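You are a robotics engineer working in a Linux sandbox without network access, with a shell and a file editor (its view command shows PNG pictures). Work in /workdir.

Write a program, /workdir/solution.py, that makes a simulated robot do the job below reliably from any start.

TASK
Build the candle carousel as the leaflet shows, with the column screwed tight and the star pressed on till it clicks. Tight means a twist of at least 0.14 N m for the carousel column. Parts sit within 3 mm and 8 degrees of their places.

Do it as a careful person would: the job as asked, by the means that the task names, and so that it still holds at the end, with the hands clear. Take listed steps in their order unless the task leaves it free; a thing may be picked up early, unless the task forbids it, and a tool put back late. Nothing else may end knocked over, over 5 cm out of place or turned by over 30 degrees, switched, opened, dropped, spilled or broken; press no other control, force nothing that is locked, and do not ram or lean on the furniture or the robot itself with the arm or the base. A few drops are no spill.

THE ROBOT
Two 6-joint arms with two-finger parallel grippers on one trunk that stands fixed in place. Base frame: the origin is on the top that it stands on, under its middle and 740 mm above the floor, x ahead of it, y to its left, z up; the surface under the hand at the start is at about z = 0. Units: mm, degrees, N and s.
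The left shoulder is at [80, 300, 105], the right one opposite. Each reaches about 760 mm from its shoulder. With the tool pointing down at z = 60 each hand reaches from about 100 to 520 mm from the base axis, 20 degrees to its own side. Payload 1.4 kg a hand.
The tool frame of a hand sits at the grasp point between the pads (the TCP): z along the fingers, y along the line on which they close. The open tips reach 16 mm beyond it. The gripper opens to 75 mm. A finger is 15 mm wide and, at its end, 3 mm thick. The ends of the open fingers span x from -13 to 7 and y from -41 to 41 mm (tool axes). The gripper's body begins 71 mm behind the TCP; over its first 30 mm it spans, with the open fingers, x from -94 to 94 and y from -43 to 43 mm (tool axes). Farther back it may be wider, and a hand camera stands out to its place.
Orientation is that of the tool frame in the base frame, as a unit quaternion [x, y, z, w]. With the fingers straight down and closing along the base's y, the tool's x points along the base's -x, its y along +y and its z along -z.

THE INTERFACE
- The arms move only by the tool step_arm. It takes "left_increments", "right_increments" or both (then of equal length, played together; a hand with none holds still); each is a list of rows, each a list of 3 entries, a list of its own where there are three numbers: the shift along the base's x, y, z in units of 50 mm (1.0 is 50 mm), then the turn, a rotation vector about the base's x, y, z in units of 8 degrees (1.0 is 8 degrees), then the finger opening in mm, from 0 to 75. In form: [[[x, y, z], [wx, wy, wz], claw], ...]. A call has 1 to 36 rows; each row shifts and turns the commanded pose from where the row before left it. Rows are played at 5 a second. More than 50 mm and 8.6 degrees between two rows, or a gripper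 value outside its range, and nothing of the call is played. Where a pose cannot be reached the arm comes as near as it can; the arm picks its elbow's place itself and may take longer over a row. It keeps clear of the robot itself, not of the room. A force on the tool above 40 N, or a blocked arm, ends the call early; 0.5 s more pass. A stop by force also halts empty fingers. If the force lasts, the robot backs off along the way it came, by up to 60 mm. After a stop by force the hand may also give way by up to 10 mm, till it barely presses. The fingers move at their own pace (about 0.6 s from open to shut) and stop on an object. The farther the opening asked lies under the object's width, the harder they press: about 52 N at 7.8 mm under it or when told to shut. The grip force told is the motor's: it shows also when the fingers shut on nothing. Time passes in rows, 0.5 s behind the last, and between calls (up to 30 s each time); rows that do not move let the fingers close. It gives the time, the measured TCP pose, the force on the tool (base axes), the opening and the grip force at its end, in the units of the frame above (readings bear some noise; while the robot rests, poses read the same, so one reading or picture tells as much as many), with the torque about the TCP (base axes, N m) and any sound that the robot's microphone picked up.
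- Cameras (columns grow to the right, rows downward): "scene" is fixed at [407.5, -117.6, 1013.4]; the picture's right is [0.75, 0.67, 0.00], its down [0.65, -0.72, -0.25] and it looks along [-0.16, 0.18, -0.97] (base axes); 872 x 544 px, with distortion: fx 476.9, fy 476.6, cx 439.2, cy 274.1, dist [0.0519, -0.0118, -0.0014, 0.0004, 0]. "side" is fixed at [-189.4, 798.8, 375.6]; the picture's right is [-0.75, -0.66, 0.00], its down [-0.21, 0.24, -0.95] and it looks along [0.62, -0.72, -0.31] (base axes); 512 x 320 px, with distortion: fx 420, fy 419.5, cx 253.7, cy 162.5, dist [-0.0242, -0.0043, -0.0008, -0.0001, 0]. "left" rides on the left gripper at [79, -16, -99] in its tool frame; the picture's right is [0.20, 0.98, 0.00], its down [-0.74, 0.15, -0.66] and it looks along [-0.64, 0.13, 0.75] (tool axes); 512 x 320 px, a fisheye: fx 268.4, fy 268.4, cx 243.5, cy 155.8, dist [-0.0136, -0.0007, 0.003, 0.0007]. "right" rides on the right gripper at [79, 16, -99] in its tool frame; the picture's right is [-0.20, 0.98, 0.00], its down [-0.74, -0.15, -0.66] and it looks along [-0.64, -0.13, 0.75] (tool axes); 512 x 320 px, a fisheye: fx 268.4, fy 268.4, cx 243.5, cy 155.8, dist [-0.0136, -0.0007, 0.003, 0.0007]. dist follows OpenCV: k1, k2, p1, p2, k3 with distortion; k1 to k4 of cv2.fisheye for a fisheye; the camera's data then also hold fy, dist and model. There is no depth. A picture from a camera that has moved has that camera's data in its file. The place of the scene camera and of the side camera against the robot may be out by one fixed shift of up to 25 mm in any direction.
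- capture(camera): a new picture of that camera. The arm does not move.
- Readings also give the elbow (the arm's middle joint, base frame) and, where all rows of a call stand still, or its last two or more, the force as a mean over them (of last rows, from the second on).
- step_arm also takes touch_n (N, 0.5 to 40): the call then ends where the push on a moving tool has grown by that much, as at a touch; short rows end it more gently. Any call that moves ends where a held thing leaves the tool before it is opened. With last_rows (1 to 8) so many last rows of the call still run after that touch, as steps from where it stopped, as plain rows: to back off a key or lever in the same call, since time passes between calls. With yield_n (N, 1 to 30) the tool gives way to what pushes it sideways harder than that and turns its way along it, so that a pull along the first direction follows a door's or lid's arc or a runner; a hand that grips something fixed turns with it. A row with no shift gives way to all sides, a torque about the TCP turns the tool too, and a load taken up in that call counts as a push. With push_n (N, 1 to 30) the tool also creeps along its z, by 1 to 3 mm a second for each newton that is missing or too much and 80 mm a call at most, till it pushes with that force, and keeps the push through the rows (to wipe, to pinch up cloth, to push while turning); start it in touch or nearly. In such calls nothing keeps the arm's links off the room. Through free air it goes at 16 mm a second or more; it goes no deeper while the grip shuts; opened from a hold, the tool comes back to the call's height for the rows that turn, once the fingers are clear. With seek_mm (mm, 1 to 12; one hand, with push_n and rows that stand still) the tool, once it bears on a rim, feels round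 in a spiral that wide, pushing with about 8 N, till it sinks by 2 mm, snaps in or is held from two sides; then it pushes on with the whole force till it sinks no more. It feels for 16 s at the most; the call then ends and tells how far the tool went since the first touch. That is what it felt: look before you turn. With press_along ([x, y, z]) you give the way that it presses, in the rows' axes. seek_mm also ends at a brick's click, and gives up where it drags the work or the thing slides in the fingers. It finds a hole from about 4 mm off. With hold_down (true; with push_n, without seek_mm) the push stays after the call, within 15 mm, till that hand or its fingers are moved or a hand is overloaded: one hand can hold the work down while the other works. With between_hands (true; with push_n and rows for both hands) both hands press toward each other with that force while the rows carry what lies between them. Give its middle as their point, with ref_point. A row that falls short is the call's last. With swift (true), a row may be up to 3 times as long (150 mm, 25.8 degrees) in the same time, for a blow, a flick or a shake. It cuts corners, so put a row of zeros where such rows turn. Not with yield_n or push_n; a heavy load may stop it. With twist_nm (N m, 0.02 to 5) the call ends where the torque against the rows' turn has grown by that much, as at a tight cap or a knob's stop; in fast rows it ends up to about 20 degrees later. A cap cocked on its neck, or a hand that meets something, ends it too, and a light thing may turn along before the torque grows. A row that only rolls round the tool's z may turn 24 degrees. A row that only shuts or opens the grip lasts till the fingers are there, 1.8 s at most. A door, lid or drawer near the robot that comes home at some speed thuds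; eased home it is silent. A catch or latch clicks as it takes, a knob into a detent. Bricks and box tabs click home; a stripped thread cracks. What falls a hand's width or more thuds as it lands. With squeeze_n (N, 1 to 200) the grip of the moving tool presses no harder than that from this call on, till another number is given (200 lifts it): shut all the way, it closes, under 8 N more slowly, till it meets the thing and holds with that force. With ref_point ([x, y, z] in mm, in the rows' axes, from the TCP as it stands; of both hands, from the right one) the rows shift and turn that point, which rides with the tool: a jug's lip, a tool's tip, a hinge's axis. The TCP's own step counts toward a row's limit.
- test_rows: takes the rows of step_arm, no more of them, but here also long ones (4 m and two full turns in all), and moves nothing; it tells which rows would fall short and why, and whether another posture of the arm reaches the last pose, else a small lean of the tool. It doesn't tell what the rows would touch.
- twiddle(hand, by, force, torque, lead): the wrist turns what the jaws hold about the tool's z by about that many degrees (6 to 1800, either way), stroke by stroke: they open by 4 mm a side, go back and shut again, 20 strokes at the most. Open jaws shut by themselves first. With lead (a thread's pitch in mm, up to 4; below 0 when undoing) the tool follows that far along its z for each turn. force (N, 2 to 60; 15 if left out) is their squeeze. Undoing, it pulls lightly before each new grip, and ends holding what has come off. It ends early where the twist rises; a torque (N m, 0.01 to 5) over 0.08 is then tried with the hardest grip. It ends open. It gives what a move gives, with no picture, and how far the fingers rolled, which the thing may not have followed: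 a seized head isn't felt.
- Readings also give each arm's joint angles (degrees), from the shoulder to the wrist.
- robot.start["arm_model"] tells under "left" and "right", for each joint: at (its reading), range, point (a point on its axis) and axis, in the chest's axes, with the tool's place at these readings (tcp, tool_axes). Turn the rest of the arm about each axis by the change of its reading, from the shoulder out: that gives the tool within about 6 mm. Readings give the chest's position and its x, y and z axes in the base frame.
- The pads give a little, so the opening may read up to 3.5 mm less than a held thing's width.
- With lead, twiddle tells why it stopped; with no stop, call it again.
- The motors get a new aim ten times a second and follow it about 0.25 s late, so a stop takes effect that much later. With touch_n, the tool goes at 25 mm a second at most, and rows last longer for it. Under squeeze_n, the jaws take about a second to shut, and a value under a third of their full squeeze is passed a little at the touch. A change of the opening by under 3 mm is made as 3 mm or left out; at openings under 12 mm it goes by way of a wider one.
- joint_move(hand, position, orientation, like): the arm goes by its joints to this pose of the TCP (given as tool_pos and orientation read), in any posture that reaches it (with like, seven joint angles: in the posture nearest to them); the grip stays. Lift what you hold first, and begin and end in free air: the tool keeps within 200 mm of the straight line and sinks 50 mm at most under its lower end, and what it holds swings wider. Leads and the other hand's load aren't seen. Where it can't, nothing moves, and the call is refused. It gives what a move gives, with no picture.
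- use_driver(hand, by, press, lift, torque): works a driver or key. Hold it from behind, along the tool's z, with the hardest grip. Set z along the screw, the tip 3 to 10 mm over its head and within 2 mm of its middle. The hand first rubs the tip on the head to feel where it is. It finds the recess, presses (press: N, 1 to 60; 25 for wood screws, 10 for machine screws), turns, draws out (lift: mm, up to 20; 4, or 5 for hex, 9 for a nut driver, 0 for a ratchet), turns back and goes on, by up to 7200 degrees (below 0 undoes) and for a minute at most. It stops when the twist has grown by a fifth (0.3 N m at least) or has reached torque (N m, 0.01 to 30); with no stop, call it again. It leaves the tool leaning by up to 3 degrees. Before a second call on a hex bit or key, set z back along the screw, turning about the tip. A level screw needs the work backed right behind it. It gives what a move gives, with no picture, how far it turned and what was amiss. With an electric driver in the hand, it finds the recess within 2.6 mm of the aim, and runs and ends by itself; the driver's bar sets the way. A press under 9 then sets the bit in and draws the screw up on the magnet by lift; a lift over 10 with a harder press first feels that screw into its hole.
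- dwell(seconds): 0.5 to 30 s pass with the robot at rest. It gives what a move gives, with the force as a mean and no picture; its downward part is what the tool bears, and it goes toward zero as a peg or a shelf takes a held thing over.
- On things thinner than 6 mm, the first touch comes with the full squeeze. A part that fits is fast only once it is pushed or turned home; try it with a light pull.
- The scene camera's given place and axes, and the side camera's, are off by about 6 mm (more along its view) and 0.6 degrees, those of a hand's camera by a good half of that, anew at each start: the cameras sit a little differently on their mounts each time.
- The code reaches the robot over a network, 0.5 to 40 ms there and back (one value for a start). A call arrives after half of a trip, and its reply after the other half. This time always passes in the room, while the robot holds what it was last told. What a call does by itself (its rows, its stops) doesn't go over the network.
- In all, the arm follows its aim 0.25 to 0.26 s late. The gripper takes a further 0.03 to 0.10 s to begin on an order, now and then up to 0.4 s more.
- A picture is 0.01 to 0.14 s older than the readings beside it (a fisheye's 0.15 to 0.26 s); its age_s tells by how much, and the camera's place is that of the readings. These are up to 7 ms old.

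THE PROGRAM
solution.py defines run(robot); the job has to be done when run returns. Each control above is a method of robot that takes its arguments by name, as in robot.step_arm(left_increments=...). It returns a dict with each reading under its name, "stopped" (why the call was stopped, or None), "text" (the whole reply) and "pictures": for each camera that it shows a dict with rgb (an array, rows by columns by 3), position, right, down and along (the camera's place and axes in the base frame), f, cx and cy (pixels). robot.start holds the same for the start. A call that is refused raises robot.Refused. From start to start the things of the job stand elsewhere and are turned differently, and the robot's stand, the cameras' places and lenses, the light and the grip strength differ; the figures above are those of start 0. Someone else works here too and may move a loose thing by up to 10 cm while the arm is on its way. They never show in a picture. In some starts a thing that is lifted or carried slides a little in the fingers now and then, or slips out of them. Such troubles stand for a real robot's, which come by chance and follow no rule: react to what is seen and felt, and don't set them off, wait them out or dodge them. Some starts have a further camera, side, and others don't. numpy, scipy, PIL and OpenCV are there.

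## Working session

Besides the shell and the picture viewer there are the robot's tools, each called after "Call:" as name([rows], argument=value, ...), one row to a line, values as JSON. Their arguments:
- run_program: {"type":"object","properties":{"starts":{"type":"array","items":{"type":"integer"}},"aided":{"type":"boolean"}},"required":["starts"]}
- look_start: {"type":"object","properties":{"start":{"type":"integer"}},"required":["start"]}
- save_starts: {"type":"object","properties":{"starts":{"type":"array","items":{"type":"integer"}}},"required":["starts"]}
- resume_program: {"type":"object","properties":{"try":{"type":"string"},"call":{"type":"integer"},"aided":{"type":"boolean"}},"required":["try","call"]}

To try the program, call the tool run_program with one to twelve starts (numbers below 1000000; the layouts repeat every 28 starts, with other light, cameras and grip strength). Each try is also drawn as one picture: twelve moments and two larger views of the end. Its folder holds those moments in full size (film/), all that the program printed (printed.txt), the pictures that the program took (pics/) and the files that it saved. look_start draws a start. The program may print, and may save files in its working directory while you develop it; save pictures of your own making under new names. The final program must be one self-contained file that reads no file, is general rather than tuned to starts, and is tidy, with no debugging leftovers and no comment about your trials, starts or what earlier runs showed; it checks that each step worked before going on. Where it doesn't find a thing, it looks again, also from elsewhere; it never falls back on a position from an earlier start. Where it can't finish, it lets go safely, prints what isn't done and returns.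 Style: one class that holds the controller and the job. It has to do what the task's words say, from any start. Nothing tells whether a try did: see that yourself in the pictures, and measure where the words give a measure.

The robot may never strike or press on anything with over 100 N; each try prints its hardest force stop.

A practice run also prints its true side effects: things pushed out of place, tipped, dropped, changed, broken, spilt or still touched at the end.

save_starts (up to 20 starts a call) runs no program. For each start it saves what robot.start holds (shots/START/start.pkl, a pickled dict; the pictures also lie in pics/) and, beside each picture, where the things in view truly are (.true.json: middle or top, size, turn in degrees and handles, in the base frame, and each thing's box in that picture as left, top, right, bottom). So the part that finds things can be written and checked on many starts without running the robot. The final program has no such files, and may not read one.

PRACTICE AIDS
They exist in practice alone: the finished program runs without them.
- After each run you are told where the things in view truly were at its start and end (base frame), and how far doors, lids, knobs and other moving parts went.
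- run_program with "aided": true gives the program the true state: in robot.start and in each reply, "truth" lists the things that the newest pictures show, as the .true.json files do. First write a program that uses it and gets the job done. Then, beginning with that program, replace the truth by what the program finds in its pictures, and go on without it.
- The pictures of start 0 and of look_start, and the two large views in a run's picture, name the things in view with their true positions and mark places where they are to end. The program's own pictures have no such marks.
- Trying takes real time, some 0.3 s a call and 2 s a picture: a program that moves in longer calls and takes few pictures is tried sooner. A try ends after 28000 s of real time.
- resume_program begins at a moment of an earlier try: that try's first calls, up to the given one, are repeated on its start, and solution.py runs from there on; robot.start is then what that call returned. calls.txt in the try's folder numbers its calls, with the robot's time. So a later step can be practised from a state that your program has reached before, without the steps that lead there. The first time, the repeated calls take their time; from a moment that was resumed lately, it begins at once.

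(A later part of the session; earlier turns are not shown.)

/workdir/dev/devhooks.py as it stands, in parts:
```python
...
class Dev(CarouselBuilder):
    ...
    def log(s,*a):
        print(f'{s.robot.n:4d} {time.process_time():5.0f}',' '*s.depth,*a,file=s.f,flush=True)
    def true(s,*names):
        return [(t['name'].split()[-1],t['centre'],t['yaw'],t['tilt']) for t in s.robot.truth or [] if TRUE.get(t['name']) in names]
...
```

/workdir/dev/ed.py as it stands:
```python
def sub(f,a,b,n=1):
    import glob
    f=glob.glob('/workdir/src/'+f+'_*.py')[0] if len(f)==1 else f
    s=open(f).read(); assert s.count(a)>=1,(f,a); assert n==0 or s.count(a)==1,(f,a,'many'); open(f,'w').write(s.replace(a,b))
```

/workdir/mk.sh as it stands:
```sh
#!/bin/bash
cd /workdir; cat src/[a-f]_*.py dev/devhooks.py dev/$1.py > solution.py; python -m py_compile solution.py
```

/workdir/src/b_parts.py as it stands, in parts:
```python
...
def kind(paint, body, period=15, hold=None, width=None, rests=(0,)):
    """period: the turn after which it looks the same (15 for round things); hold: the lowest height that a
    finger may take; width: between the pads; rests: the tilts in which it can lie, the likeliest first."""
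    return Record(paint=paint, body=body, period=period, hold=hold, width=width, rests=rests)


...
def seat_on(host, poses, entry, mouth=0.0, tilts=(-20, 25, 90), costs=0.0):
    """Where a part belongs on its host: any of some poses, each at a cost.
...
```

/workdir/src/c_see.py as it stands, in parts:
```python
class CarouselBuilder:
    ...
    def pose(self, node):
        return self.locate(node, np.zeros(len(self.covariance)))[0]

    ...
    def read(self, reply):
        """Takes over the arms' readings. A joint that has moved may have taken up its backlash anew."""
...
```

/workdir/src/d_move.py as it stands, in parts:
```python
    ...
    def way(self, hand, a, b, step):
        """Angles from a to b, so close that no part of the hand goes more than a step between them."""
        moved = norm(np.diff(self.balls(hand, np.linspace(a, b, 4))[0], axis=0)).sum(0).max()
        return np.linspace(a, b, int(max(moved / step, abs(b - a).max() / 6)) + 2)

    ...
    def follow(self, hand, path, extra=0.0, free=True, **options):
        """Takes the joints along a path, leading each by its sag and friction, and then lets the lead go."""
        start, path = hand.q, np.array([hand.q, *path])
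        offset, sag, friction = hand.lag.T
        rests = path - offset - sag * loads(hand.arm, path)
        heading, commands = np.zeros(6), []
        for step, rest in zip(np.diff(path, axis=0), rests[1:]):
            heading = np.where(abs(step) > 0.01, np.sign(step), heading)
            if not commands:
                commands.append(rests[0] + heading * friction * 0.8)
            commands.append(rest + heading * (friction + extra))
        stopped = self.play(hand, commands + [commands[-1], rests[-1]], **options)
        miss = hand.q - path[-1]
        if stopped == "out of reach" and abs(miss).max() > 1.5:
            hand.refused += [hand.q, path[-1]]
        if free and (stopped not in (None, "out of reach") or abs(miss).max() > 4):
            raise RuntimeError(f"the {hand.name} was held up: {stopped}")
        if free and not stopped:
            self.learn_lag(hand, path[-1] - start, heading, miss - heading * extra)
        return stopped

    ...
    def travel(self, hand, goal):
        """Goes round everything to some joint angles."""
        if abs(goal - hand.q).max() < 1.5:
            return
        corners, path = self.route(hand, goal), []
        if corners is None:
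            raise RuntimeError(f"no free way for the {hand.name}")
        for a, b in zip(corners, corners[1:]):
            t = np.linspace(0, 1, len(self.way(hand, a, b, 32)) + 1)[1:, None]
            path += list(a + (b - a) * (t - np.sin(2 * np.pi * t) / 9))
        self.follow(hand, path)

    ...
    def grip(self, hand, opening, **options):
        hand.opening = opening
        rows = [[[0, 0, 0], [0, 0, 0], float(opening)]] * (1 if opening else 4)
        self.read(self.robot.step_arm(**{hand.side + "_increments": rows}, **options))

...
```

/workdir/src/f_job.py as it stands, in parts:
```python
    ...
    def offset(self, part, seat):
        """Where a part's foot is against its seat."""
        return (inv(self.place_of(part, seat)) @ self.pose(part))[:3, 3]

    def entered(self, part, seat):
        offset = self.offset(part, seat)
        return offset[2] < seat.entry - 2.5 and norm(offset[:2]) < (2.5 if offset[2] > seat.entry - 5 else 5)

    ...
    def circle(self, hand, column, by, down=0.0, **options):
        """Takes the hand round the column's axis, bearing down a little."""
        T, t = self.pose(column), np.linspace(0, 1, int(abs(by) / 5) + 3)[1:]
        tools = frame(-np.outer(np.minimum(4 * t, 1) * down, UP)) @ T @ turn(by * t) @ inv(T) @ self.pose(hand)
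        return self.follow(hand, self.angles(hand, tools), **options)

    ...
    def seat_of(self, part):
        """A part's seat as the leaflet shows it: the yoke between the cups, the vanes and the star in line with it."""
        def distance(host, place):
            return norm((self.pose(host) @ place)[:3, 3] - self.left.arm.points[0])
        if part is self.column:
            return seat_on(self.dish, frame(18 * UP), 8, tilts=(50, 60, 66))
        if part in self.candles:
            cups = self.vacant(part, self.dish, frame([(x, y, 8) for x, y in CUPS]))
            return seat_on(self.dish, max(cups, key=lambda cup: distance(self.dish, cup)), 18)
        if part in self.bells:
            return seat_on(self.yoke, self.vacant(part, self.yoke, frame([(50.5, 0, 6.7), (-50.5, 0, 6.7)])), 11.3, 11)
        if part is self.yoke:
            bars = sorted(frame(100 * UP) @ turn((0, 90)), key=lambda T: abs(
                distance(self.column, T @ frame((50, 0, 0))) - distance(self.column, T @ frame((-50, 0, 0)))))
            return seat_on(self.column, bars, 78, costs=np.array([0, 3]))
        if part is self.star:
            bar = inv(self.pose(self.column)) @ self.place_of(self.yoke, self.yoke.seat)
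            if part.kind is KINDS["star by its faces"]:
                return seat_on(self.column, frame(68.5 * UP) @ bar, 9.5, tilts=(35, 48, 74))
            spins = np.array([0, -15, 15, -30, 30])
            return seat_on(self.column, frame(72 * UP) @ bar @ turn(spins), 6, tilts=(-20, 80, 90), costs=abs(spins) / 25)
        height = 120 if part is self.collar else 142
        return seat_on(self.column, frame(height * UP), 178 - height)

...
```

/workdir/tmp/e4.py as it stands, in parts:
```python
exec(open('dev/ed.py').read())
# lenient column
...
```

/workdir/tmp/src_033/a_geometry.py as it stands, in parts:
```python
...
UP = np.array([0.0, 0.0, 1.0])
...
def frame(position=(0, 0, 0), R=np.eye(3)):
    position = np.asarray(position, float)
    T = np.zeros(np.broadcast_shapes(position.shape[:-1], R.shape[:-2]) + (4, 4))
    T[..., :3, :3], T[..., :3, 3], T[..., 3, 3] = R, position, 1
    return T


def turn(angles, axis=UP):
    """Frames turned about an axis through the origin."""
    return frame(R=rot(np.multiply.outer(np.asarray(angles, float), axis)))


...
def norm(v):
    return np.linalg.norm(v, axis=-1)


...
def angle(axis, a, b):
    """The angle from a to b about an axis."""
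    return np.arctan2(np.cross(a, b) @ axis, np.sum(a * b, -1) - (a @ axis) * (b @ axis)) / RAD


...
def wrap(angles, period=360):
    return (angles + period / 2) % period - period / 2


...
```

```bash
cd /workdir && python - <<'E'
exec(open('dev/ed.py').read())
sub('f','''            bars = sorted(frame(100 * UP) @ turn((0, 90)), key=lambda T: abs(
                distance(self.column, T @ frame((50, 0, 0))) - distance(self.column, T @ frame((-50, 0, 0)))))
            return seat_on(self.column, bars, 78, costs=np.array([0, 3]))
''','''            bars, T = frame(100 * UP) @ turn((0, 90)), self.pose(self.column)
            slants = np.array([min(abs(wrap(angle(UP, bar[:3, 0], T[:3, 3] - hand.arm.points[0]), 180))
                                   for hand in self.hands) for bar in T @ bars])
            return seat_on(self.column, bars, 78, costs=(slants / 36) ** 6 - (slants.min() / 36) ** 6)
''')
sub('f','''        """A part's seat as the leaflet shows it: the yoke between the cups, the vanes and the star in line with it."""
        def distance(host, place):
            return norm((self.pose(host) @ place)[:3, 3] - self.left.arm.points[0])
''','''        """A part's seat as the leaflet shows it: the yoke between the cups, the vanes and the star in line with it.

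        The yoke had best point toward an arm, which can then take the star by its faces.
        """
''')
sub('f','''            return seat_on(self.dish, max(cups, key=lambda cup: distance(self.dish, cup)), 18)''',
'''            distances = norm((self.pose(self.dish) @ cups)[:, :3, 3] - self.left.arm.points[0])
            return seat_on(self.dish, cups[distances.argmax()], 18)''')
sub('f','''        T, t = self.pose(column), np.linspace(0, 1, int(abs(by) / 5) + 3)[1:]
''','''        T, t = self.pose(column), eased(int(abs(by) / 4.5) + 2)
''')
sub('d','''            t = np.linspace(0, 1, len(self.way(hand, a, b, 32)) + 1)[1:, None]
            path += list(a + (b - a) * (t - np.sin(2 * np.pi * t) / 9))
''','''            path += list(a + np.outer(eased(len(self.way(hand, a, b, 32))), b - a))
''')
sub('d','''        miss = hand.q - path[-1]
        if stopped ==''','''        if free and not stopped and abs(path[-1] - start).max() > 12:
            self.read(self.robot.dwell(seconds=0.5))
        miss = hand.q - path[-1]
        if stopped ==''')
sub('d','''        """Takes the joints along a path, leading each by its sag and friction, and then lets the lead go."""''',
'''        """Takes the joints along a path, leading each by its sag and friction, and then lets the lead go.

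        After a long move the arm is given time to stop swinging.
        """''')
E
grep -n "^def \|^[A-Z_]* =" src/a_*.py | head -60; sed -n 1,60p src/a_*.py
```

```text
19:RAD = np.pi / 180
20:UP = np.array([0.0, 0.0, 1.0])
25:def rot(vector):
33:def rotvec(R):
37:def frame(position=(0, 0, 0), R=np.eye(3)):
44:def turn(angles, axis=UP):
49:def inv(T):
54:def carry(T, points):
61:def nudge(T, change):
66:def norm(v):
70:def unit(v):
74:def skew(v):
78:def angle(axis, a, b):
83:def swing(a, b):
89:def wrap(angles, period=360):
93:def spread(counts):
100:def grid(*axes):
106:def shape(lathes=(), plates=(), blocks=(), lines=()):
145:def hidden(body, eye, points):
174:def outline(body, eye, step):
203:def project(picture, points):
222:def inside(picture, pixels, border=4):
226:def match(image, pixels, normals, reach):
243:def edge_maps(image):
255:def paints(rgb):
270:def sample(image, pixels, beyond):
276:def peaks(ratings, places, count, apart):
287:def chain(arm, q):
297:def forward(arm, q):
305:def inverse(arm, T):
329:def jacobian(arm, q, point):
335:def loads(arm, q):
344:def arm_from(model, chest):
"""Builds the candle carousel with two soft arms, guided by their cameras.

Every part has an edge model. One Kalman filter holds the poses of the parts, the mounts of the
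cameras and the errors of the arms, and every picture updates it. One hand brings a part while the
other watches from the side, so that the part is lined up with its seat before it is lowered.
Units: mm, degrees, N.
"""
import re
from contextlib import suppress
from itertools import product
from types import SimpleNamespace as Record

import cv2
import numpy as np
from scipy.sparse.csgraph import dijkstra
from scipy.spatial import ConvexHull, cKDTree
from scipy.spatial.transform import Rotation

RAD = np.pi / 180
UP = np.array([0.0, 0.0, 1.0])


# ---------------------------------------------------------------- rigid motions

def rot(vector):
    """Rotation matrices of rotation vectors."""
    vector = np.asarray(vector, float) * RAD
    if vector.ndim == 1:
        return cv2.Rodrigues(vector)[0]
    return Rotation.from_rotvec(vector.reshape(-1, 3)).as_matrix().reshape(vector.shape + (3,))


def rotvec(R):
    return Rotation.from_matrix(R).as_rotvec() / RAD


def frame(position=(0, 0, 0), R=np.eye(3)):
    position = np.asarray(position, float)
    T = np.zeros(np.broadcast_shapes(position.shape[:-1], R.shape[:-2]) + (4, 4))
    T[..., :3, :3], T[..., :3, 3], T[..., 3, 3] = R, position, 1
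    return T


def turn(angles, axis=UP):
    """Frames turned about an axis through the origin."""
    return frame(R=rot(np.multiply.outer(np.asarray(angles, float), axis)))


def inv(T):
    R = np.swapaxes(T[..., :3, :3], -1, -2)
    return frame(-(R @ T[..., :3, 3:])[..., 0], R)


def carry(T, points):
    """Points of a frame (or of several), given in its parent."""
    points = np.asarray(points, float)
    moved = np.atleast_2d(points) @ np.swapaxes(T[..., :3, :3], -1, -2) + T[..., None, :3, 3]
    return moved[..., 0, :] if points.ndim == 1 else moved
```

```bash
cd /workdir && sed -n 86,285p src/a_*.py
```

```text
    return rot(unit(normal) * np.arctan2(norm(normal), a @ b) / RAD)


def wrap(angles, period=360):
    return (angles + period / 2) % period - period / 2


def spread(counts):
    """For items cut into so many pieces: each piece's item and its place in it, from 0 to 1."""
    counts = np.maximum(counts, 1).astype(int)
    item = np.repeat(np.arange(len(counts)), counts)
    return item, (np.arange(len(item)) - (np.cumsum(counts) - counts)[item] + 0.5) / counts[item]


def grid(*axes):
    return np.stack(np.meshgrid(*axes, indexing="ij"), -1).reshape(-1, len(axes)).astype(float)


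# ---------------------------------------------------------------- shapes and their edges

def shape(lathes=(), plates=(), blocks=(), lines=()):
    """A body of upright turned profiles (x, y, [(r, z), ...]) and plates (outline, thickness).

    Blocks (clouds of corners) only hide what is behind them, and lines (a, b) are only seen.
    """
    cones, rings, skin = [], [], []
    lines, blocks = [(a, b, (0, 0, 0)) for a, b in lines], list(blocks)
    for x, y, profile in lathes:
        P = np.array(profile, float)
        normals = unit(np.diff(P, axis=0))[:, ::-1] * [1, -1]
        cones += [[x, y, *a, *b, *n] for a, b, n in zip(P, P[1:], normals)]
        corners = unit(np.vstack([normals[:1], normals]) + np.vstack([normals, normals[-1:]]))
        rings += [[x, y, *p, *n] for p, n in zip(P, corners) if p[0] > 0]
        i, t = spread(norm(np.diff(P, axis=0)) / 7 + 0.5)
        r, z = np.vstack([P, P[i] + t[:, None] * (P[i + 1] - P[i])]).T
        i, t = spread(r + 3)
        skin.append(np.c_[x + r[i] * np.cos(2 * np.pi * t), y + r[i] * np.sin(2 * np.pi * t), z[i]])
    for outline, thick in plates:
        P, thick = np.array(outline, float), np.array(thick, float)
        middle = P.mean(0)
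        for a, b in zip(P, np.roll(P, -1, 0)):
            out = unit(np.cross(b - a, thick))
            out *= np.sign(out @ (a - middle))
            lines.append((a + thick, b + thick, unit(out + unit(thick))))
            if norm(thick) > 2:
                lines += [(a, b, unit(out - unit(thick))), (a, a + thick, unit(a - middle))]
            corners = np.array([a, b, middle] if len(P) == 10 else P)
            if len(P) == 10 or (a == P[0]).all():
                blocks.append(np.vstack([corners, corners + thick]))
    lines = np.array(lines, float).reshape(-1, 3, 3)
    i, t = spread(norm(lines[:, 1] - lines[:, 0]) / 7 + 1)
    skin = np.vstack(skin + [lines[:, 0], lines[i, 0] + t[:, None] * (lines[i, 1] - lines[i, 0])])
    bounds = np.vstack([skin] + blocks)
    middle = (bounds.min(0) + bounds.max(0)) / 2
    return Record(cones=np.reshape(cones, (-1, 8)), rings=np.reshape(rings, (-1, 6)), lines=lines,
                  hulls=[np.unique(ConvexHull(b).equations.round(5), axis=0) for b in blocks],
                  skin=skin, middle=middle, radius=norm(bounds - middle).max())


def hidden(body, eye, points):
    """Which points the body hides from the eye (all in the body's frame)."""
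    ray = points - eye
    along = np.clip(ray @ (body.middle - eye) / np.sum(ray * ray, 1), 0, 1)
    near = norm(eye + along[:, None] * ray - body.middle) < body.radius
    if not near.any():
        return near
    ray, hit = ray[near], False
    if len(body.cones):
        x, y, r0, z0, r1, z1 = body.cones[:, :6].T
        rise = np.where(abs(z1 - z0) < 0.02, 0.02, z1 - z0)
        slope = (r1 - r0) / rise
        ex, ey, k0, k1 = eye[0] - x, eye[1] - y, r0 + slope * (eye[2] - z0), slope * ray[:, 2:]
        a = ray[:, :1] ** 2 + ray[:, 1:2] ** 2 - k1 ** 2 + 1e-9
        b = ex * ray[:, :1] + ey * ray[:, 1:2] - k0 * k1
        square = b * b - a * (ex ** 2 + ey ** 2 - k0 ** 2)
        root = np.sqrt(np.maximum(square, 0))
        for t in ((-b - root) / a, (-b + root) / a):
            u = (eye[2] + t * ray[:, 2:] - z0) / rise
            hit = hit | ((square > 0) & (t > 0) & (t < 1) & (u >= 0) & (u <= 1)).any(1)
    for planes in body.hulls:
        speed = ray @ planes[:, :3].T + 1e-9
        t = -(planes[:, :3] @ eye + planes[:, 3]) / speed
        enter, leave = np.where(speed < 0, t, 0).max(1), np.where(speed > 0, t, 1).min(1)
        hit = hit | (np.maximum(enter, 0) < np.minimum(leave, 1))
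    near[near] = hit
    return near


def outline(body, eye, step):
    """Points, tangents and outward normals of the body's creases and of its contour from the eye."""
    edges = []
    if len(body.rings):
        i, t = spread(np.maximum(2 * np.pi * body.rings[:, 2] / step, 4))
        x, y, r, z, nr, nz = body.rings[i].T
        c, s = np.cos(2 * np.pi * t), np.sin(2 * np.pi * t)
        edges.append(([x + r * c, y + r * s, z], [-s, c, 0 * s], [nr * c, nr * s, nz]))
        x, y, r0, z0, r1, z1, nr, nz = body.cones[body.cones[:, 6] > 0.01].T
        ex, ey, dr, dz = eye[0] - x, eye[1] - y, r1 - r0, z1 - z0
        graze = (nr * r0 - nz * (eye[2] - z0)) / nr / (np.hypot(ex, ey) + 1e-6)
        seen = np.flatnonzero(abs(graze) < 1)
        i, t = spread(np.round(np.hypot(dr, dz)[seen] / step))
        i = seen[i]
        for side in (-1, 1):
            bearing = np.arctan2(ey, ex)[i] + side * np.arccos(graze[i])
            c, s, r = np.cos(bearing), np.sin(bearing), r0[i] + t * dr[i]
            edges.append(([x[i] + r * c, y[i] + r * s, z0[i] + t * dz[i]],
                          [dr[i] * c, dr[i] * s, dz[i]], [nr[i] * c, nr[i] * s, nz[i]]))
    if len(body.lines):
        a, b, normal = body.lines.transpose(1, 0, 2)
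        i, t = spread(np.round(norm(b - a) / step))
        edges.append(((a[i] + t[:, None] * (b - a)[i]).T, (b - a)[i].T, normal[i].T))
    points, tangents, normals = np.concatenate(edges, axis=2).transpose(0, 2, 1)
    return points, unit(tangents), normals


# ---------------------------------------------------------------- pictures

def project(picture, points):
    """The pixels of points given in the camera's frame."""
    x, y, z = np.moveaxis(points, -1, 0)
    k = picture["dist"]
    if picture["model"] == "fisheye":
        r = np.hypot(x, y) + 1e-9
        t = np.arctan2(r, z)
        t2 = np.minimum(t * t, 2)
        scale = t * (1 + t2 * (k[0] + t2 * (k[1] + t2 * (k[2] + t2 * k[3])))) / r
        a, b = x * scale, y * scale
    else:
        x, y = x / np.maximum(z, 1), y / np.maximum(z, 1)
        r2 = np.minimum(x * x + y * y, 2)
        scale = 1 + r2 * (k[0] + r2 * (k[1] + r2 * k[4]))
        a = x * scale + 2 * k[2] * x * y + k[3] * (r2 + 2 * x * x)
        b = y * scale + 2 * k[3] * x * y + k[2] * (r2 + 2 * y * y)
    return np.stack([picture["f"] * a + picture["cx"], picture["fy"] * b + picture["cy"]], -1)


def inside(picture, pixels, border=4):
    return ((pixels > border) & (pixels < np.array(picture["rgb"].shape[1::-1]) - border - 1)).all(-1)


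def match(image, pixels, normals, reach):
    """For each edge point: how far along its normal the likeliest edge lies, and how clear it is."""
    offsets = np.arange(-np.ceil(2.5 * reach + 1), np.ceil(2.5 * reach + 1) + 0.1, 0.5)
    strip = 0
    for side in (-1, 0, 1):
        spots = (pixels + side * normals[:, ::-1] * [1, -1])[:, None] + offsets[:, None] * normals[:, None]
        strip = strip + cv2.remap(image, spots.astype(np.float32), None, cv2.INTER_LINEAR,
                                  borderMode=cv2.BORDER_REPLICATE) / 3
    slope = norm(strip[:, 3:] - strip[:, :-3])
    a, b, c = slope[:, :-2], slope[:, 1:-1], slope[:, 2:]
    peak = (b >= a) & (b > c)
    place = offsets[2:-3] + 0.25 + 0.25 * (a - c) / np.minimum(a - 2 * b + c, -1e-6) * peak
    clear = peak * b * b / (b * b + 20 ** 2)
    best = np.arange(len(b)), (clear * b ** 0.3 * np.exp(-0.5 * (place / reach) ** 2)).argmax(1)
    return place[best], clear[best] * np.exp(-0.25 * (place[best] / reach) ** 2)


def edge_maps(image):
    """How clearly each pixel lies on an edge, for twelve directions of its normal."""
    gx, gy = (cv2.Sobel(image, cv2.CV_32F, *order, scale=1 / 8) for order in ((1, 0), (0, 1)))
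    xx, yy, xy = (gx * gx).sum(2), (gy * gy).sum(2), (gx * gy).sum(2)
    maps = []
    for direction in np.arange(12) * np.pi / 12:
        c, s = float(np.cos(direction)), float(np.sin(direction))
        across = c * c * xx + s * s * yy + 2 * c * s * xy
        maps.append(cv2.GaussianBlur((across / (xx + yy + 1e-3)) ** 5 * across / (across + 64), (0, 0), 1.3))
    return np.array(maps)


def paints(rgb):
    """Which pixels have the colour of which material; brass is told from wood by the picture's own wood."""
    hue, tint, light = cv2.split(cv2.cvtColor(cv2.GaussianBlur(rgb.astype(np.float32) / 255, (0, 0), 0.7), cv2.COLOR_RGB2HSV))
    blue = (abs(hue - 220) < 28) & (tint > 0.25) & (light > 0.12)
    warm = (abs(hue - 40) < 25) & (tint > 0.25) & (light > 0.15)
    dull = warm & (tint < 0.62)
    yellower, deeper = (hue - np.median(hue[dull]), tint - np.median(tint[dull])) if dull.any() else (hue, tint)
    wood = (yellower < 6) & (abs(deeper - 0.03) < 0.19) | (yellower < -1) & (deeper < 0.33)
    wood &= cv2.morphologyEx(blue.astype(np.uint8), cv2.MORPH_CLOSE, np.ones((31, 31))) == 0
    pale = (tint < 0.25) * np.clip(light * 2.5, 0, 1)
    return {"blue": blue * 1.0, "silver": pale, "paper": np.maximum(pale * light, warm & ~wood),
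            "brass": np.maximum(warm * np.where(wood, 0.15, 1), pale * np.clip(5 * light - 3.7, 0, 0.8)),
            "green": (abs(hue - 150) < 35) * (tint > 0.2) * 1.0, "red": (abs(wrap(hue + 3)) < 13) * (tint > 0.55) * 1.0}


def sample(image, pixels, beyond):
    """The image's values at pixels, and a given value beyond its border."""
    u, v = np.moveaxis(pixels + 1.5, -1, 0).astype(int)
    return np.pad(image, 1, constant_values=beyond)[v.clip(0, len(image) + 1), u.clip(0, image.shape[1] + 1)]


def peaks(ratings, places, count, apart):
    """The indices of the best ratings whose places lie apart."""
    ratings, found = ratings.copy(), []
    while len(found) < count and np.isfinite(ratings).any():
        found.append(ratings.argmax())
        ratings[norm(places - places[found[-1]]) < apart] = -np.inf
    return found


# ---------------------------------------------------------------- the arms
```

```bash
cd /workdir && python - <<'E'
exec(open('dev/ed.py').read())
sub('a','''def grid(*axes):''','''def eased(count):
    """So many steps from 0 up to 1, with a gentle start and end."""
    t = np.linspace(0, 1, count + 1)[1:]
    return t - np.sin(2 * np.pi * t) / 9


def grid(*axes):''')
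E
cat > dev/t_drop.py <<'E'
ODDS=dict(column=.3,candle=.22,yoke=.35,bell=.4,collar=.5,wheel=.6,star=.6)
class Drop(Dev):
    def play(s,hand,commands,**k):
        part=hand.held
        if part and part.name in s.drops and not s.entered(part,part.seat) and not hand.opening:
            n=s.drops[part.name]
            if n<len(commands)-2:
                del s.drops[part.name]
                if n>0: super().play(hand,commands[:n],**k)
                hand.opening=hand.gap+7; super().play(hand,commands[n:n+2]); s.log('DROP',part.name,s.pose(part)[:3,3].round(),'seat',s.offset(part,part.seat).round())
                s.grip(hand,0); return 'the held thing left the tool'
            s.drops[part.name]=max(n-len(commands)+2,0)
        return super().play(hand,commands,**k)
    def fault(s,part):
        return None if part.name in s.given else super().fault(part)
    def complete(s,part):
        try: super().complete(part)
        except RuntimeError:
            s.log('GIVEUP',part.name,s.true(part.name.split()[0]))
            if part in (s.column,s.yoke) or any(h.held for h in s.hands): raise
            s.given.append(part.name)
    def mount(s,part):
        if part.attempts>5: raise RuntimeError('enough')
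        return super().mount(part)
def run(robot):
    s=Drop(robot); rng=np.random.default_rng(int(robot.start['pictures']['scene']['rgb'].sum())); s.given=[]
    s.drops={t.name:int(rng.integers(3,62)) for t in s.things if t.kind.hold and rng.random()<ODDS[t.name.split()[0]]}
    s.log('DROPS',s.drops); s.run()
    s.log('END',s.given,[(t.name,s.fault(t)) for t in s.things if t.kind.hold and s.fault(t)])
E
./mk.sh t_drop
```

```text
(no output)
```

Call:
run_program(starts=[12,14,15,16,17,18,19,20], aided=true)

```text
start 12: the program ran to its end; ended at 1720 s after 935 calls; force stops 0; side effects: none; picture: runs/036_start12/film.png
truly, at the start (base frame, mm): carousel dish middle [327.0, 92.0, 21.0], turned -89.0 degrees; short red candle middle [249.0, 406.0, 51.0], turned -89.0 degrees; short red candle middle [250.0, 362.0, 51.0], turned -89.0 degrees; short red candle middle [251.0, 318.0, 51.0], turned -89.0 degrees; short red candle middle [252.0, 274.0, 51.0], turned -89.0 degrees; bell yoke middle [184.0, -26.0, 23.0], turned 98.0 degrees; chime bell middle [180.0, -221.0, 19.0], turned 84.0 degrees; chime bell middle [212.0, -298.0, 20.0], turned 41.0 degrees; carousel collar middle [334.0, 414.0, 19.0], turned 95.0 degrees; vane wheel middle [427.0, -175.0, 20.0], turned 166.0 degrees; carousel column middle [421.0, -51.0, 97.0], turned -89.0 degrees; top star middle [441.0, 225.0, 15.0], turned -12.0 degrees; candle rack middle [251.0, 340.0, 18.0], turned -89.0 degrees; carousel leaflet middle [598.0, 342.0, 133.0], turned -92.0 degrees; blue prep board middle [327.0, 92.0, 4.0], turned -89.0 degrees
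truly, at the end (base frame, mm): carousel dish middle [327.0, 92.0, 21.0], turned -90.0 degrees; short red candle middle [283.0, 135.0, 54.0], turned -89.0 degrees; short red candle middle [284.0, 48.0, 54.0], turned 116.0 degrees; short red candle middle [371.0, 136.0, 54.0], turned -58.0 degrees; short red candle middle [371.0, 48.0, 54.0], turned -107.0 degrees; bell yoke middle [328.0, 92.0, 137.0], turned 94.0 degrees; chime bell middle [332.0, 42.0, 141.0], turned -152.0 degrees; chime bell middle [324.0, 142.0, 141.0], turned 107.0 degrees; carousel collar middle [328.0, 91.0, 153.0], turned 70.0 degrees; vane wheel middle [328.0, 92.0, 176.0], turned 138.0 degrees; carousel column middle [327.0, 92.0, 111.0], turned -56.0 degrees; top star middle [327.0, 92.0, 215.0], turned 90.0 degrees; candle rack middle [250.0, 339.0, 18.0], turned -89.0 degrees; blue prep board middle [327.0, 92.0, 4.0], turned -89.0 degrees; carousel leaflet middle [598.0, 342.0, 133.0], turned -92.0 degrees
candle 3: the left hand was held up: the held thing left the tool
wheel: the left hand was held up: the held thing left the tool
The carousel is built.

start 14: the program ran to its end; ended at 1292 s after 736 calls; force stops 0; side effects: none; picture: runs/036_start14/film.png
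truly, at the start (base frame, mm): carousel dish middle [338.0, 39.0, 21.0], turned 99.0 degrees; short red candle middle [263.0, 336.0, 51.0], turned -91.0 degrees; short red candle middle [262.0, 292.0, 51.0], turned -91.0 degrees; short red candle middle [261.0, 248.0, 51.0], turned -91.0 degrees; short red candle middle [259.0, 204.0, 51.0], turned -91.0 degrees; bell yoke middle [182.0, -203.0, 23.0], turned 28.0 degrees; chime bell middle [180.0, -32.0, 20.0], turned 47.0 degrees; chime bell middle [232.0, -277.0, 20.0], turned -25.0 degrees; carousel collar middle [443.0, 373.0, 19.0], turned -79.0 degrees; vane wheel middle [412.0, -241.0, 20.0], turned -148.0 degrees; carousel column middle [411.0, -129.0, 97.0], turned -91.0 degrees; top star middle [386.0, 273.0, 15.0], turned 151.0 degrees; candle rack middle [261.0, 270.0, 18.0], turned -91.0 degrees; carousel leaflet middle [588.0, 200.0, 133.0], turned -90.0 degrees; blue prep board middle [325.0, 18.0, 4.0], turned -91.0 degrees
truly, at the end (base frame, mm): carousel dish middle [339.0, 39.0, 21.0], turned 99.0 degrees; short red candle middle [289.0, 76.0, 54.0], turned -159.0 degrees; short red candle middle [375.0, 89.0, 54.0], turned -35.0 degrees; short red candle middle [302.0, -11.0, 54.0], turned -113.0 degrees; short red candle middle [389.0, 2.0, 54.0], turned -96.0 degrees; bell yoke middle [339.0, 38.0, 137.0], turned 99.0 degrees; chime bell middle [331.0, 87.0, 141.0], turned 87.0 degrees; chime bell middle [347.0, -11.0, 141.0], turned 59.0 degrees; carousel collar middle [339.0, 38.0, 153.0], turned -145.0 degrees; vane wheel middle [339.0, 39.0, 176.0], turned -127.0 degrees; carousel column middle [339.0, 39.0, 111.0], turned -96.0 degrees; top star middle [339.0, 39.0, 215.0],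 turned 98.0 degrees; candle rack middle [261.0, 269.0, 18.0], turned -91.0 degrees; carousel leaflet middle [588.0, 200.0, 133.0], turned -90.0 degrees; blue prep board middle [325.0, 18.0, 4.0], turned -91.0 degrees
star: the left hand was held up: the held thing left the tool
The carousel is built.

start 15: the program ran to its end; ended at 1841 s after 904 calls; force stops 0; side effects: none; picture: runs/036_start15/film.png
truly, at the start (base frame, mm): carousel dish middle [336.0, 108.0, 21.0], turned -90.0 degrees; short red candle middle [266.0, 423.0, 51.0], turned -90.0 degrees; short red candle middle [266.0, 379.0, 51.0], turned -90.0 degrees; short red candle middle [266.0, 335.0, 51.0], turned -90.0 degrees; short red candle middle [266.0, 291.0, 51.0], turned -90.0 degrees; bell yoke middle [291.0, -79.0, 23.0], turned 76.0 degrees; chime bell middle [193.0, -110.0, 20.0], turned 57.0 degrees; chime bell middle [235.0, -289.0, 20.0], turned 124.0 degrees; carousel collar middle [352.0, 287.0, 19.0], turned 80.0 degrees; vane wheel middle [483.0, -166.0, 20.0], turned -102.0 degrees; carousel column middle [427.0, -37.0, 97.0], turned -90.0 degrees; top star middle [355.0, 344.0, 15.0], turned -28.0 degrees; candle rack middle [266.0, 357.0, 18.0], turned -90.0 degrees; carousel leaflet middle [600.0, 235.0, 133.0], turned -90.0 degrees; blue prep board middle [336.0, 108.0, 4.0], turned -90.0 degrees
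truly, at the end (base frame, mm): carousel dish middle [361.0, 51.0, 21.0], turned -91.0 degrees; short red candle middle [318.0, 96.0, 54.0], turned -177.0 degrees; short red candle middle [316.0, 8.0, 54.0], turned -137.0 degrees; short red candle middle [405.0, 94.0, 54.0], turned -166.0 degrees; short red candle middle [403.0, 6.0, 54.0], turned -123.0 degrees; bell yoke middle [359.0, -24.0, 35.0], turned 60.0 degrees; chime bell middle [193.0, -110.0, 20.0], turned 57.0 degrees; chime bell middle [235.0, -289.0, 20.0], turned 124.0 degrees; carousel collar middle [352.0, 287.0, 19.0], turned 80.0 degrees; vane wheel middle [483.0, -166.0, 20.0], turned -102.0 degrees; carousel column middle [361.0, 51.0, 111.0], turned -95.0 degrees; top star middle [355.0, 344.0, 15.0], turned -28.0 degrees; candle rack middle [265.0, 357.0, 18.0], turned -90.0 degrees; blue prep board middle [337.0, 107.0, 4.0], turned -90.0 degrees
column: the right hand was held up: the held thing left the tool
candle 3: the left hand was held up: the held thing left the tool
candle 3: the candle 3 does not go in
yoke: the left hand was held up: the held thing left the tool
yoke: the yoke can't be found
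yoke: the yoke needs another grip
yoke: the yoke can't be found
yoke: the yoke can't be found
yoke: enough
yoke: enough
yoke: enough
yoke: enough
Stopped: the yoke can't be mounted
Not done: the wheel is not mounted, the yoke is not mounted, the star is not mounted, the collar is not mounted, the bell is not mounted, the bell 2 is not mounted

start 16: the program ran to its end; ended at 1303 s after 506 calls; force stops 0; side effects: none; picture: runs/036_start16/film.png
truly, at the start (base frame, mm): carousel dish middle [340.0, 100.0, 21.0], turned -90.0 degrees; short red candle middle [270.0, 416.0, 51.0], turned -90.0 degrees; short red candle middle [270.0, 372.0, 51.0], turned -90.0 degrees; short red candle middle [270.0, 328.0, 51.0], turned -90.0 degrees; short red candle middle [270.0, 284.0, 51.0], turned -90.0 degrees; bell yoke middle [309.0, -116.0, 23.0], turned -89.0 degrees; chime bell middle [202.0, -200.0, 20.0], turned 5.0 degrees; chime bell middle [329.0, -264.0, 20.0], turned 75.0 degrees; carousel collar middle [442.0, 457.0, 19.0], turned -68.0 degrees; vane wheel middle [447.0, -191.0, 20.0], turned 114.0 degrees; carousel column middle [430.0, -45.0, 97.0], turned -90.0 degrees; top star middle [372.0, 311.0, 15.0], turned 40.0 degrees; candle rack middle [270.0, 350.0, 18.0], turned -90.0 degrees; carousel leaflet middle [599.0, 311.0, 133.0], turned -90.0 degrees; blue prep board middle [340.0, 100.0, 4.0], turned -90.0 degrees
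truly, at the end (base frame, mm): carousel dish middle [340.0, 100.0, 21.0], turned -90.0 degrees; short red candle middle [270.0, 416.0, 51.0], turned -90.0 degrees; short red candle middle [270.0, 372.0, 51.0], turned -90.0 degrees; short red candle middle [270.0, 328.0, 51.0], turned -90.0 degrees; short red candle middle [270.0, 284.0, 51.0], turned -90.0 degrees; bell yoke middle [309.0, -116.0, 23.0], turned -89.0 degrees; chime bell middle [202.0, -200.0, 20.0], turned 5.0 degrees; chime bell middle [329.0, -264.0, 20.0], turned 75.0 degrees; carousel collar middle [442.0, 457.0, 19.0], turned -68.0 degrees; vane wheel middle [447.0, -191.0, 20.0], turned 114.0 degrees; carousel column middle [310.0, -30.0, 22.0], turned -41.0 degrees; top star middle [372.0, 311.0, 15.0], turned 40.0 degrees; candle rack middle [270.0, 350.0, 18.0], turned -90.0 degrees; blue prep board middle [340.0, 100.0, 4.0], turned -90.0 degrees; carousel leaflet middle [599.0, 311.0, 133.0], turned -90.0 degrees
column: the right hand was held up: the held thing left the tool
column: the column can't be found
column: the column can't be found
column: the column can't be found
column: the column can't be found
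column: enough
column: enough
column: enough
column: enough
Stopped: the column can't be mounted
Not done: the candle is not mounted, the candle 2 is not mounted, the candle 3 is not mounted, the candle 4 is not mounted, the wheel is not mounted, the yoke is not mounted, the star is not mounted, the collar is not mounted, the bell is not mounted, the bell 2 is not mounted, the column is not mounted

start 17: the program ran to its end; ended at 1672 s after 913 calls; force stops 0; side effects: none; picture: runs/036_start17/film.png
truly, at the start (base frame, mm): carousel dish middle [340.0, 0.0, 21.0], turned -90.0 degrees; short red candle middle [270.0, 316.0, 51.0], turned -90.0 degrees; short red candle middle [270.0, 272.0, 51.0], turned -90.0 degrees; short red candle middle [270.0, 228.0, 51.0], turned -90.0 degrees; short red candle middle [270.0, 184.0, 51.0], turned -90.0 degrees; bell yoke middle [304.0, -211.0, 23.0], turned -107.0 degrees; chime bell middle [214.0, -360.0, 20.0], turned -13.0 degrees; chime bell middle [314.0, -372.0, 20.0], turned 116.0 degrees; carousel collar middle [451.0, 135.0, 19.0], turned -134.0 degrees; vane wheel middle [421.0, -235.0, 20.0], turned 178.0 degrees; carousel column middle [430.0, -145.0, 97.0], turned -90.0 degrees; top star middle [372.0, 386.0, 15.0], turned -102.0 degrees; candle rack middle [270.0, 250.0, 18.0], turned -90.0 degrees; carousel leaflet middle [591.0, 217.0, 133.0], turned -90.0 degrees; blue prep board middle [340.0, 0.0, 4.0], turned -90.0 degrees
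truly, at the end (base frame, mm): carousel dish middle [341.0, -1.0, 21.0], turned -90.0 degrees; short red candle middle [297.0, 43.0, 54.0], turned -168.0 degrees; short red candle middle [385.0, 43.0, 54.0], turned -49.0 degrees; short red candle middle [296.0, -44.0, 54.0], turned -102.0 degrees; short red candle middle [384.0, -45.0, 54.0], turned -91.0 degrees; bell yoke middle [341.0, -1.0, 137.0], turned -89.0 degrees; chime bell middle [424.0, 60.0, 20.0], turned 31.0 degrees; chime bell middle [341.0, -51.0, 141.0], turned -166.0 degrees; carousel collar middle [341.0, -1.0, 153.0], turned -152.0 degrees; vane wheel middle [341.0, 0.0, 176.0], turned -136.0 degrees; carousel column middle [341.0, -1.0, 111.0], turned -92.0 degrees; top star middle [341.0, -1.0, 215.0], turned 90.0 degrees; candle rack middle [268.0, 249.0, 18.0], turned -90.0 degrees; carousel leaflet middle [591.0, 217.0, 133.0], turned -90.0 degrees
candle: the right hand was held up: the held thing left the tool
bell 2: the bell 2 is not where it was
bell 2: the left hand has missed the bell 2
bell 2: no grip brings the bell 2 to its place
bell 2: no grip brings the bell 2 to its place
bell 2: no grip brings the bell 2 to its place
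bell 2: enough
bell 2: enough
bell 2: enough
bell 2: enough
collar: the collar is not where it was
star: the left hand was held up: the held thing left the tool
The carousel is built.

start 18: the program ran to its end; ended at 1943 s after 1019 calls; force stops 0; side effects: none; picture: runs/036_start18/film.png
truly, at the start (base frame, mm): carousel dish middle [365.0, 36.0, 21.0], turned 163.0 degrees; short red candle middle [270.0, 316.0, 51.0], turned -90.0 degrees; short red candle middle [270.0, 272.0, 51.0], turned -90.0 degrees; short red candle middle [270.0, 228.0, 51.0], turned -90.0 degrees; short red candle middle [270.0, 184.0, 51.0], turned -90.0 degrees; bell yoke middle [219.0, -228.0, 23.0], turned 113.0 degrees; chime bell middle [203.0, -411.0, 17.0], turned 167.0 degrees; chime bell middle [291.0, -346.0, 20.0], turned -178.0 degrees; carousel collar middle [467.0, 166.0, 19.0], turned -82.0 degrees; vane wheel middle [439.0, -287.0, 20.0], turned -176.0 degrees; carousel column middle [430.0, -145.0, 97.0], turned -90.0 degrees; top star middle [451.0, 299.0, 15.0], turned -54.0 degrees; candle rack middle [270.0, 250.0, 18.0], turned -90.0 degrees; carousel leaflet middle [597.0, 181.0, 133.0], turned -92.0 degrees; blue prep board middle [340.0, 0.0, 4.0], turned -90.0 degrees
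truly, at the end (base frame, mm): carousel dish middle [366.0, 37.0, 21.0], turned 163.0 degrees; short red candle middle [337.0, 91.0, 54.0], turned 139.0 degrees; short red candle middle [311.0, 8.0, 54.0], turned -107.0 degrees; short red candle middle [420.0, 66.0, 54.0], turned -62.0 degrees; short red candle middle [395.0, -18.0, 54.0], turned -108.0 degrees; bell yoke middle [365.0, 37.0, 137.0], turned 152.0 degrees; chime bell middle [322.0, 61.0, 141.0], turned -74.0 degrees; chime bell middle [317.0, 64.0, 28.0], turned 82.0 degrees; carousel collar middle [437.0, 97.0, 19.0], turned -97.0 degrees; vane wheel middle [366.0, 37.0, 164.0], turned 72.0 degrees; carousel column middle [366.0, 37.0, 111.0], turned -81.0 degrees; top star middle [366.0, 37.0, 215.0], turned 163.0 degrees; candle rack middle [269.0, 249.0, 18.0], turned -90.0 degrees
column: the left hand was held up: the held thing left the tool
candle 4: the left hand was held up: the held thing left the tool
yoke: the left hand was held up: the held thing left the tool
bell: the right hand was held up: the held thing left the tool
bell: no grip brings the bell to its place
bell: no grip brings the bell to its place
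bell: no grip brings the bell to its place
bell: no grip brings the bell to its place
bell: enough
bell: enough
bell: enough
bell: enough
collar: the left hand was held up: the held thing left the tool
collar: the left hand has missed the collar
collar: the left hand has missed the collar
collar: the left hand has missed the collar
collar: the left hand has missed the collar
collar: enough
collar: enough
collar: enough
collar: enough
wheel: the wheel is not where it was
wheel: enough
wheel: enough
wheel: enough
wheel: enough
yoke: no grip brings the yoke to its place
yoke: no grip brings the yoke to its place
yoke: no grip brings the yoke to its place
yoke: enough
yoke: enough
yoke: enough
yoke: enough
star: the left hand was held up: the held thing left the tool
star: the star sits badly in the left hand
Not done: the wheel does not sit true, the yoke does not sit true

start 19: the program ran to its end; ended at 2161 s after 1125 calls; force stops 0; side effects: none; picture: runs/036_start19/film.png
truly, at the start (base frame, mm): carousel dish middle [349.0, 183.0, 21.0], turned 10.0 degrees; short red candle middle [247.0, 492.0, 51.0], turned -89.0 degrees; short red candle middle [248.0, 448.0, 51.0], turned -89.0 degrees; short red candle middle [248.0, 404.0, 51.0], turned -89.0 degrees; short red candle middle [249.0, 360.0, 51.0], turned -89.0 degrees; bell yoke middle [180.0, 60.0, 23.0], turned -75.0 degrees; chime bell middle [197.0, -234.0, 18.0], turned 70.0 degrees; chime bell middle [306.0, -89.0, 20.0], turned -10.0 degrees; carousel collar middle [440.0, 421.0, 19.0], turned 103.0 degrees; vane wheel middle [197.0, -110.0, 20.0], turned -7.0 degrees; carousel column middle [414.0, 33.0, 97.0], turned -89.0 degrees; top star middle [351.0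, 378.0, 15.0], turned 136.0 degrees; blue prep board middle [322.0, 177.0, 4.0], turned -89.0 degrees; carousel leaflet middle [603.0, 286.0, 133.0], turned -90.0 degrees; candle rack middle [248.0, 426.0, 18.0], turned -89.0 degrees
truly, at the end (base frame, mm): carousel dish middle [349.0, 183.0, 21.0], turned 9.0 degrees; short red candle middle [299.0, 220.0, 54.0], turned -171.0 degrees; short red candle middle [313.0, 133.0, 54.0], turned 114.0 degrees; short red candle middle [385.0, 234.0, 54.0], turned -155.0 degrees; short red candle middle [399.0, 148.0, 54.0], turned 174.0 degrees; bell yoke middle [349.0, 183.0, 137.0], turned 10.0 degrees; chime bell middle [300.0, 174.0, 141.0], turned 125.0 degrees; chime bell middle [398.0, 191.0, 141.0], turned 42.0 degrees; carousel collar middle [349.0, 183.0, 153.0], turned 54.0 degrees; vane wheel middle [349.0, 183.0, 176.0], turned 54.0 degrees; carousel column middle [349.0, 183.0, 111.0], turned -80.0 degrees; top star middle [349.0, 183.0, 215.0], turned 13.0 degrees; candle rack middle [248.0, 425.0, 18.0], turned -89.0 degrees; blue prep board middle [322.0, 177.0, 4.0], turned -89.0 degrees; carousel leaflet middle [603.0, 286.0, 133.0], turned -90.0 degrees
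column: the right hand was held up: None
collar: the collar has slipped from the left hand
collar: the collar can't be found
collar: the collar can't be found
collar: the collar can't be found
collar: the collar can't be found
collar: enough
collar: enough
collar: enough
collar: enough
wheel: the wheel is not where it was
The carousel is built.

start 20: the program ran to its end; ended at 1142 s after 430 calls; force stops 0; side effects: none; picture: runs/036_start20/film.png
truly, at the start (base frame, mm): carousel dish middle [328.0, 123.0, 21.0], turned 96.0 degrees; short red candle middle [245.0, 429.0, 51.0], turned -90.0 degrees; short red candle middle [245.0, 385.0, 51.0], turned -90.0 degrees; short red candle middle [245.0, 341.0, 51.0], turned -90.0 degrees; short red candle middle [245.0, 297.0, 51.0], turned -90.0 degrees; bell yoke middle [254.0, -84.0, 23.0], turned 136.0 degrees; chime bell middle [191.0, -192.0, 20.0], turned -104.0 degrees; chime bell middle [404.0, -265.0, 20.0], turned 131.0 degrees; carousel collar middle [325.0, 403.0, 19.0], turned -74.0 degrees; vane wheel middle [296.0, -260.0, 20.0], turned -178.0 degrees; carousel column middle [406.0, -32.0, 97.0], turned -90.0 degrees; top star middle [372.0, 378.0, 15.0], turned -147.0 degrees; candle rack middle [245.0, 363.0, 18.0], turned -90.0 degrees; carousel leaflet middle [588.0, 370.0, 133.0], turned -92.0 degrees; blue prep board middle [316.0, 113.0, 4.0], turned -90.0 degrees
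truly, at the end (base frame, mm): carousel dish middle [328.0, 123.0, 21.0], turned 96.0 degrees; short red candle middle [245.0, 429.0, 51.0], turned -90.0 degrees; short red candle middle [245.0, 385.0, 51.0], turned -90.0 degrees; short red candle middle [245.0, 341.0, 51.0], turned -90.0 degrees; short red candle middle [245.0, 297.0, 51.0], turned -90.0 degrees; bell yoke middle [254.0, -84.0, 23.0], turned 136.0 degrees; chime bell middle [191.0, -192.0, 20.0], turned -104.0 degrees; chime bell middle [404.0, -265.0, 20.0], turned 131.0 degrees; carousel collar middle [325.0, 403.0, 19.0], turned -74.0 degrees; vane wheel middle [296.0, -260.0, 20.0], turned -178.0 degrees; carousel column middle [328.0, 123.0, 115.0], turned -78.0 degrees; top star middle [372.0, 378.0, 15.0], turned -147.0 degrees; candle rack middle [245.0, 363.0, 18.0], turned -90.0 degrees; blue prep board middle [316.0, 113.0, 4.0], turned -90.0 degrees; carousel leaflet middle [588.0, 370.0, 133.0], turned -92.0 degrees
column: the right hand was held up: the held thing left the tool
column: the column can't be found
column: the column can't be found
column: the column can't be found
column: the column can't be found
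column: enough
column: enough
column: enough
column: enough
Stopped: the column can't be mounted
Not done: the candle is not mounted, the candle 2 is not mounted, the candle 3 is not mounted, the candle 4 is not mounted, the wheel is not mounted, the yoke is not mounted, the star is not mounted, the collar is not mounted, the bell is not mounted, the bell 2 is not mounted, the column is not mounted
```

```bash
cd /workdir; for r in runs/036_*; do echo "== $r"; grep "DROP\|!!\|GIVEUP" $r/log.txt | grep -v "enough" | sed 's/RuntimeError//; s/the \(left\|right\) hand was held up: the held thing left the tool/slip/' | cut -c1-150 | awk '{k=$0; sub(/^ *[0-9]+ +[0-9]+ +/,"",k); if(k!=p) print; p=k}' | grep -v "slip')"; done
```

```text
== runs/036_start12
   0     1  DROPS {'candle 3': 26, 'wheel': 31, 'bell 2': 54}
 343   108    DROP candle 3 [267.  71. 161.] seat [-26.  -1. 144.]
 676   181    DROP wheel [318.  89. 210.] seat [-0. -1. 46.]
== runs/036_start14
   0     1  DROPS {'star': 7}
 641   165    DROP star [369. 251.  46.] seat [ 145. -160. -149.]
== runs/036_start15
   0     1  DROPS {'candle 3': 19, 'wheel': 24, 'yoke': 18, 'star': 38, 'collar': 9, 'column': 7}
  84    59    DROP column [429. -46.  36.] seat [  41. -100.   10.]
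 365   114    DROP candle 3 [329.  84. 106.] seat [56. 64. 89.]
 488   142   !! ('the candle 3 does not go in') 
 619   177    DROP yoke [350. -10. 263.] seat [-52.  17. 140.]
 710   250    !! ("the yoke can't be found") 
 726   259    !! ('the yoke needs another grip') 
 815   326    !! ("the yoke can't be found") 
 902   398  GIVEUP yoke [('yoke', [359.0, -24.0, 35.0], 60.0, 5)]
== runs/036_start16
   0     1  DROPS {'collar': 54, 'bell 2': 41, 'column': 24}
  94   127    DROP column [344. 105.  43.] seat [ 4.  3. 16.]
 198   196    !! ("the column can't be found") 
 504   403  GIVEUP column [('column', [310.0, -30.0, 22.0], -41.0, 97)]
== runs/036_start17
   0     1  DROPS {'candle': 37, 'star': 10, 'collar': 37, 'bell 2': 53}
 272    96    DROP candle [374. -51.  39.] seat [ 1. -0. 23.]
 545   151    DROP bell 2 [333.  43. 149.] seat [-1.  0. 17.]
 548   154    !! ('the bell 2 is not where it was') 
 573   159    !! ('the left hand has missed the bell 2') 
 619   194   !! ('no grip brings the bell 2 to its place') 
 659   237  GIVEUP bell 2 [('bell', [424.0, 60.0, 20.0], 31.0, 122), ('bell', [341.0, -51.0, 141.0], -167.0, 0)]
 705   246    DROP collar [333.  -7. 200.] seat [ 1. -0. 57.]
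 709   247    !! ('the collar is not where it was') 
 788   266    DROP star [400. 364.  57.] seat [-375.  -34. -139.]
== runs/036_start18
   0     1  DROPS {'candle 3': 51, 'candle 4': 19, 'wheel': 36, 'yoke': 21, 'star': 49, 'collar': 13, 'bell': 26, 'column': 9}
  90    54    DROP column [ 431. -129.   34.] seat [  57. -170.    8.]
 392   109    DROP candle 4 [327. 123. 111.] seat [-9. 30. 95.]
 465   124    DROP yoke [319.  53. 261.] seat [ 53.   3. 139.]
 539   140    DROP bell [305.  29. 228.] seat [-30.  -8.  98.]
 592   177   !! ('no grip brings the bell to its place') 
 601   210  GIVEUP bell [('bell', [203.0, -411.0, 17.0], 167.0, 17), ('bell', [317.0, 64.0, 28.0], 82.0, 119)]
 677   227    DROP collar [438.  99. 137.] seat [57. 70. -6.]
 694   253    !! ('the left hand has missed the collar') 
 740   321  GIVEUP collar [('collar', [437.0, 97.0, 19.0], -97.0, 0)]
 773   328    DROP wheel [371.  41. 195.] seat [ 2.  1. 30.]
 776   330    !! ('the wheel is not where it was') 
 897   355   !! ('no grip brings the yoke to its place') 
 922   364    DROP star [ 226. -201.   26.] seat [  -9.  281. -168.]
 923   364    !! ('the star sits badly in the left hand') 
== runs/036_start19
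   0     1  DROPS {'candle 4': 56, 'wheel': 45, 'collar': 43, 'bell': 59}
 253    97    !! ('the right hand was held up: None') 
 661   180    DROP collar [339. 187. 194.] seat [ 1. -0. 52.]
 664   181    !! ('the collar has slipped from the left hand') 
 746   193    !! ("the collar can't be found") 
 987   230  GIVEUP collar [('collar', [349.0, 184.0, 153.0], 54.0, 0)]
1022   238    DROP wheel [339. 187. 196.] seat [ 0. -2. 31.]
1025   239    !! ('the wheel is not where it was') 
== runs/036_start20
   0     1  DROPS {'wheel': 26, 'yoke': 26, 'star': 4, 'collar': 35, 'bell': 42, 'bell 2': 49, 'column': 27}
 110    63    DROP column [335. 132.  46.] seat [ 5.  6. 20.]
 191   109    !! ("the column can't be found") 
 428   242  GIVEUP column [('column', [328.0, 123.0, 115.0], -78.0, 0)]
```

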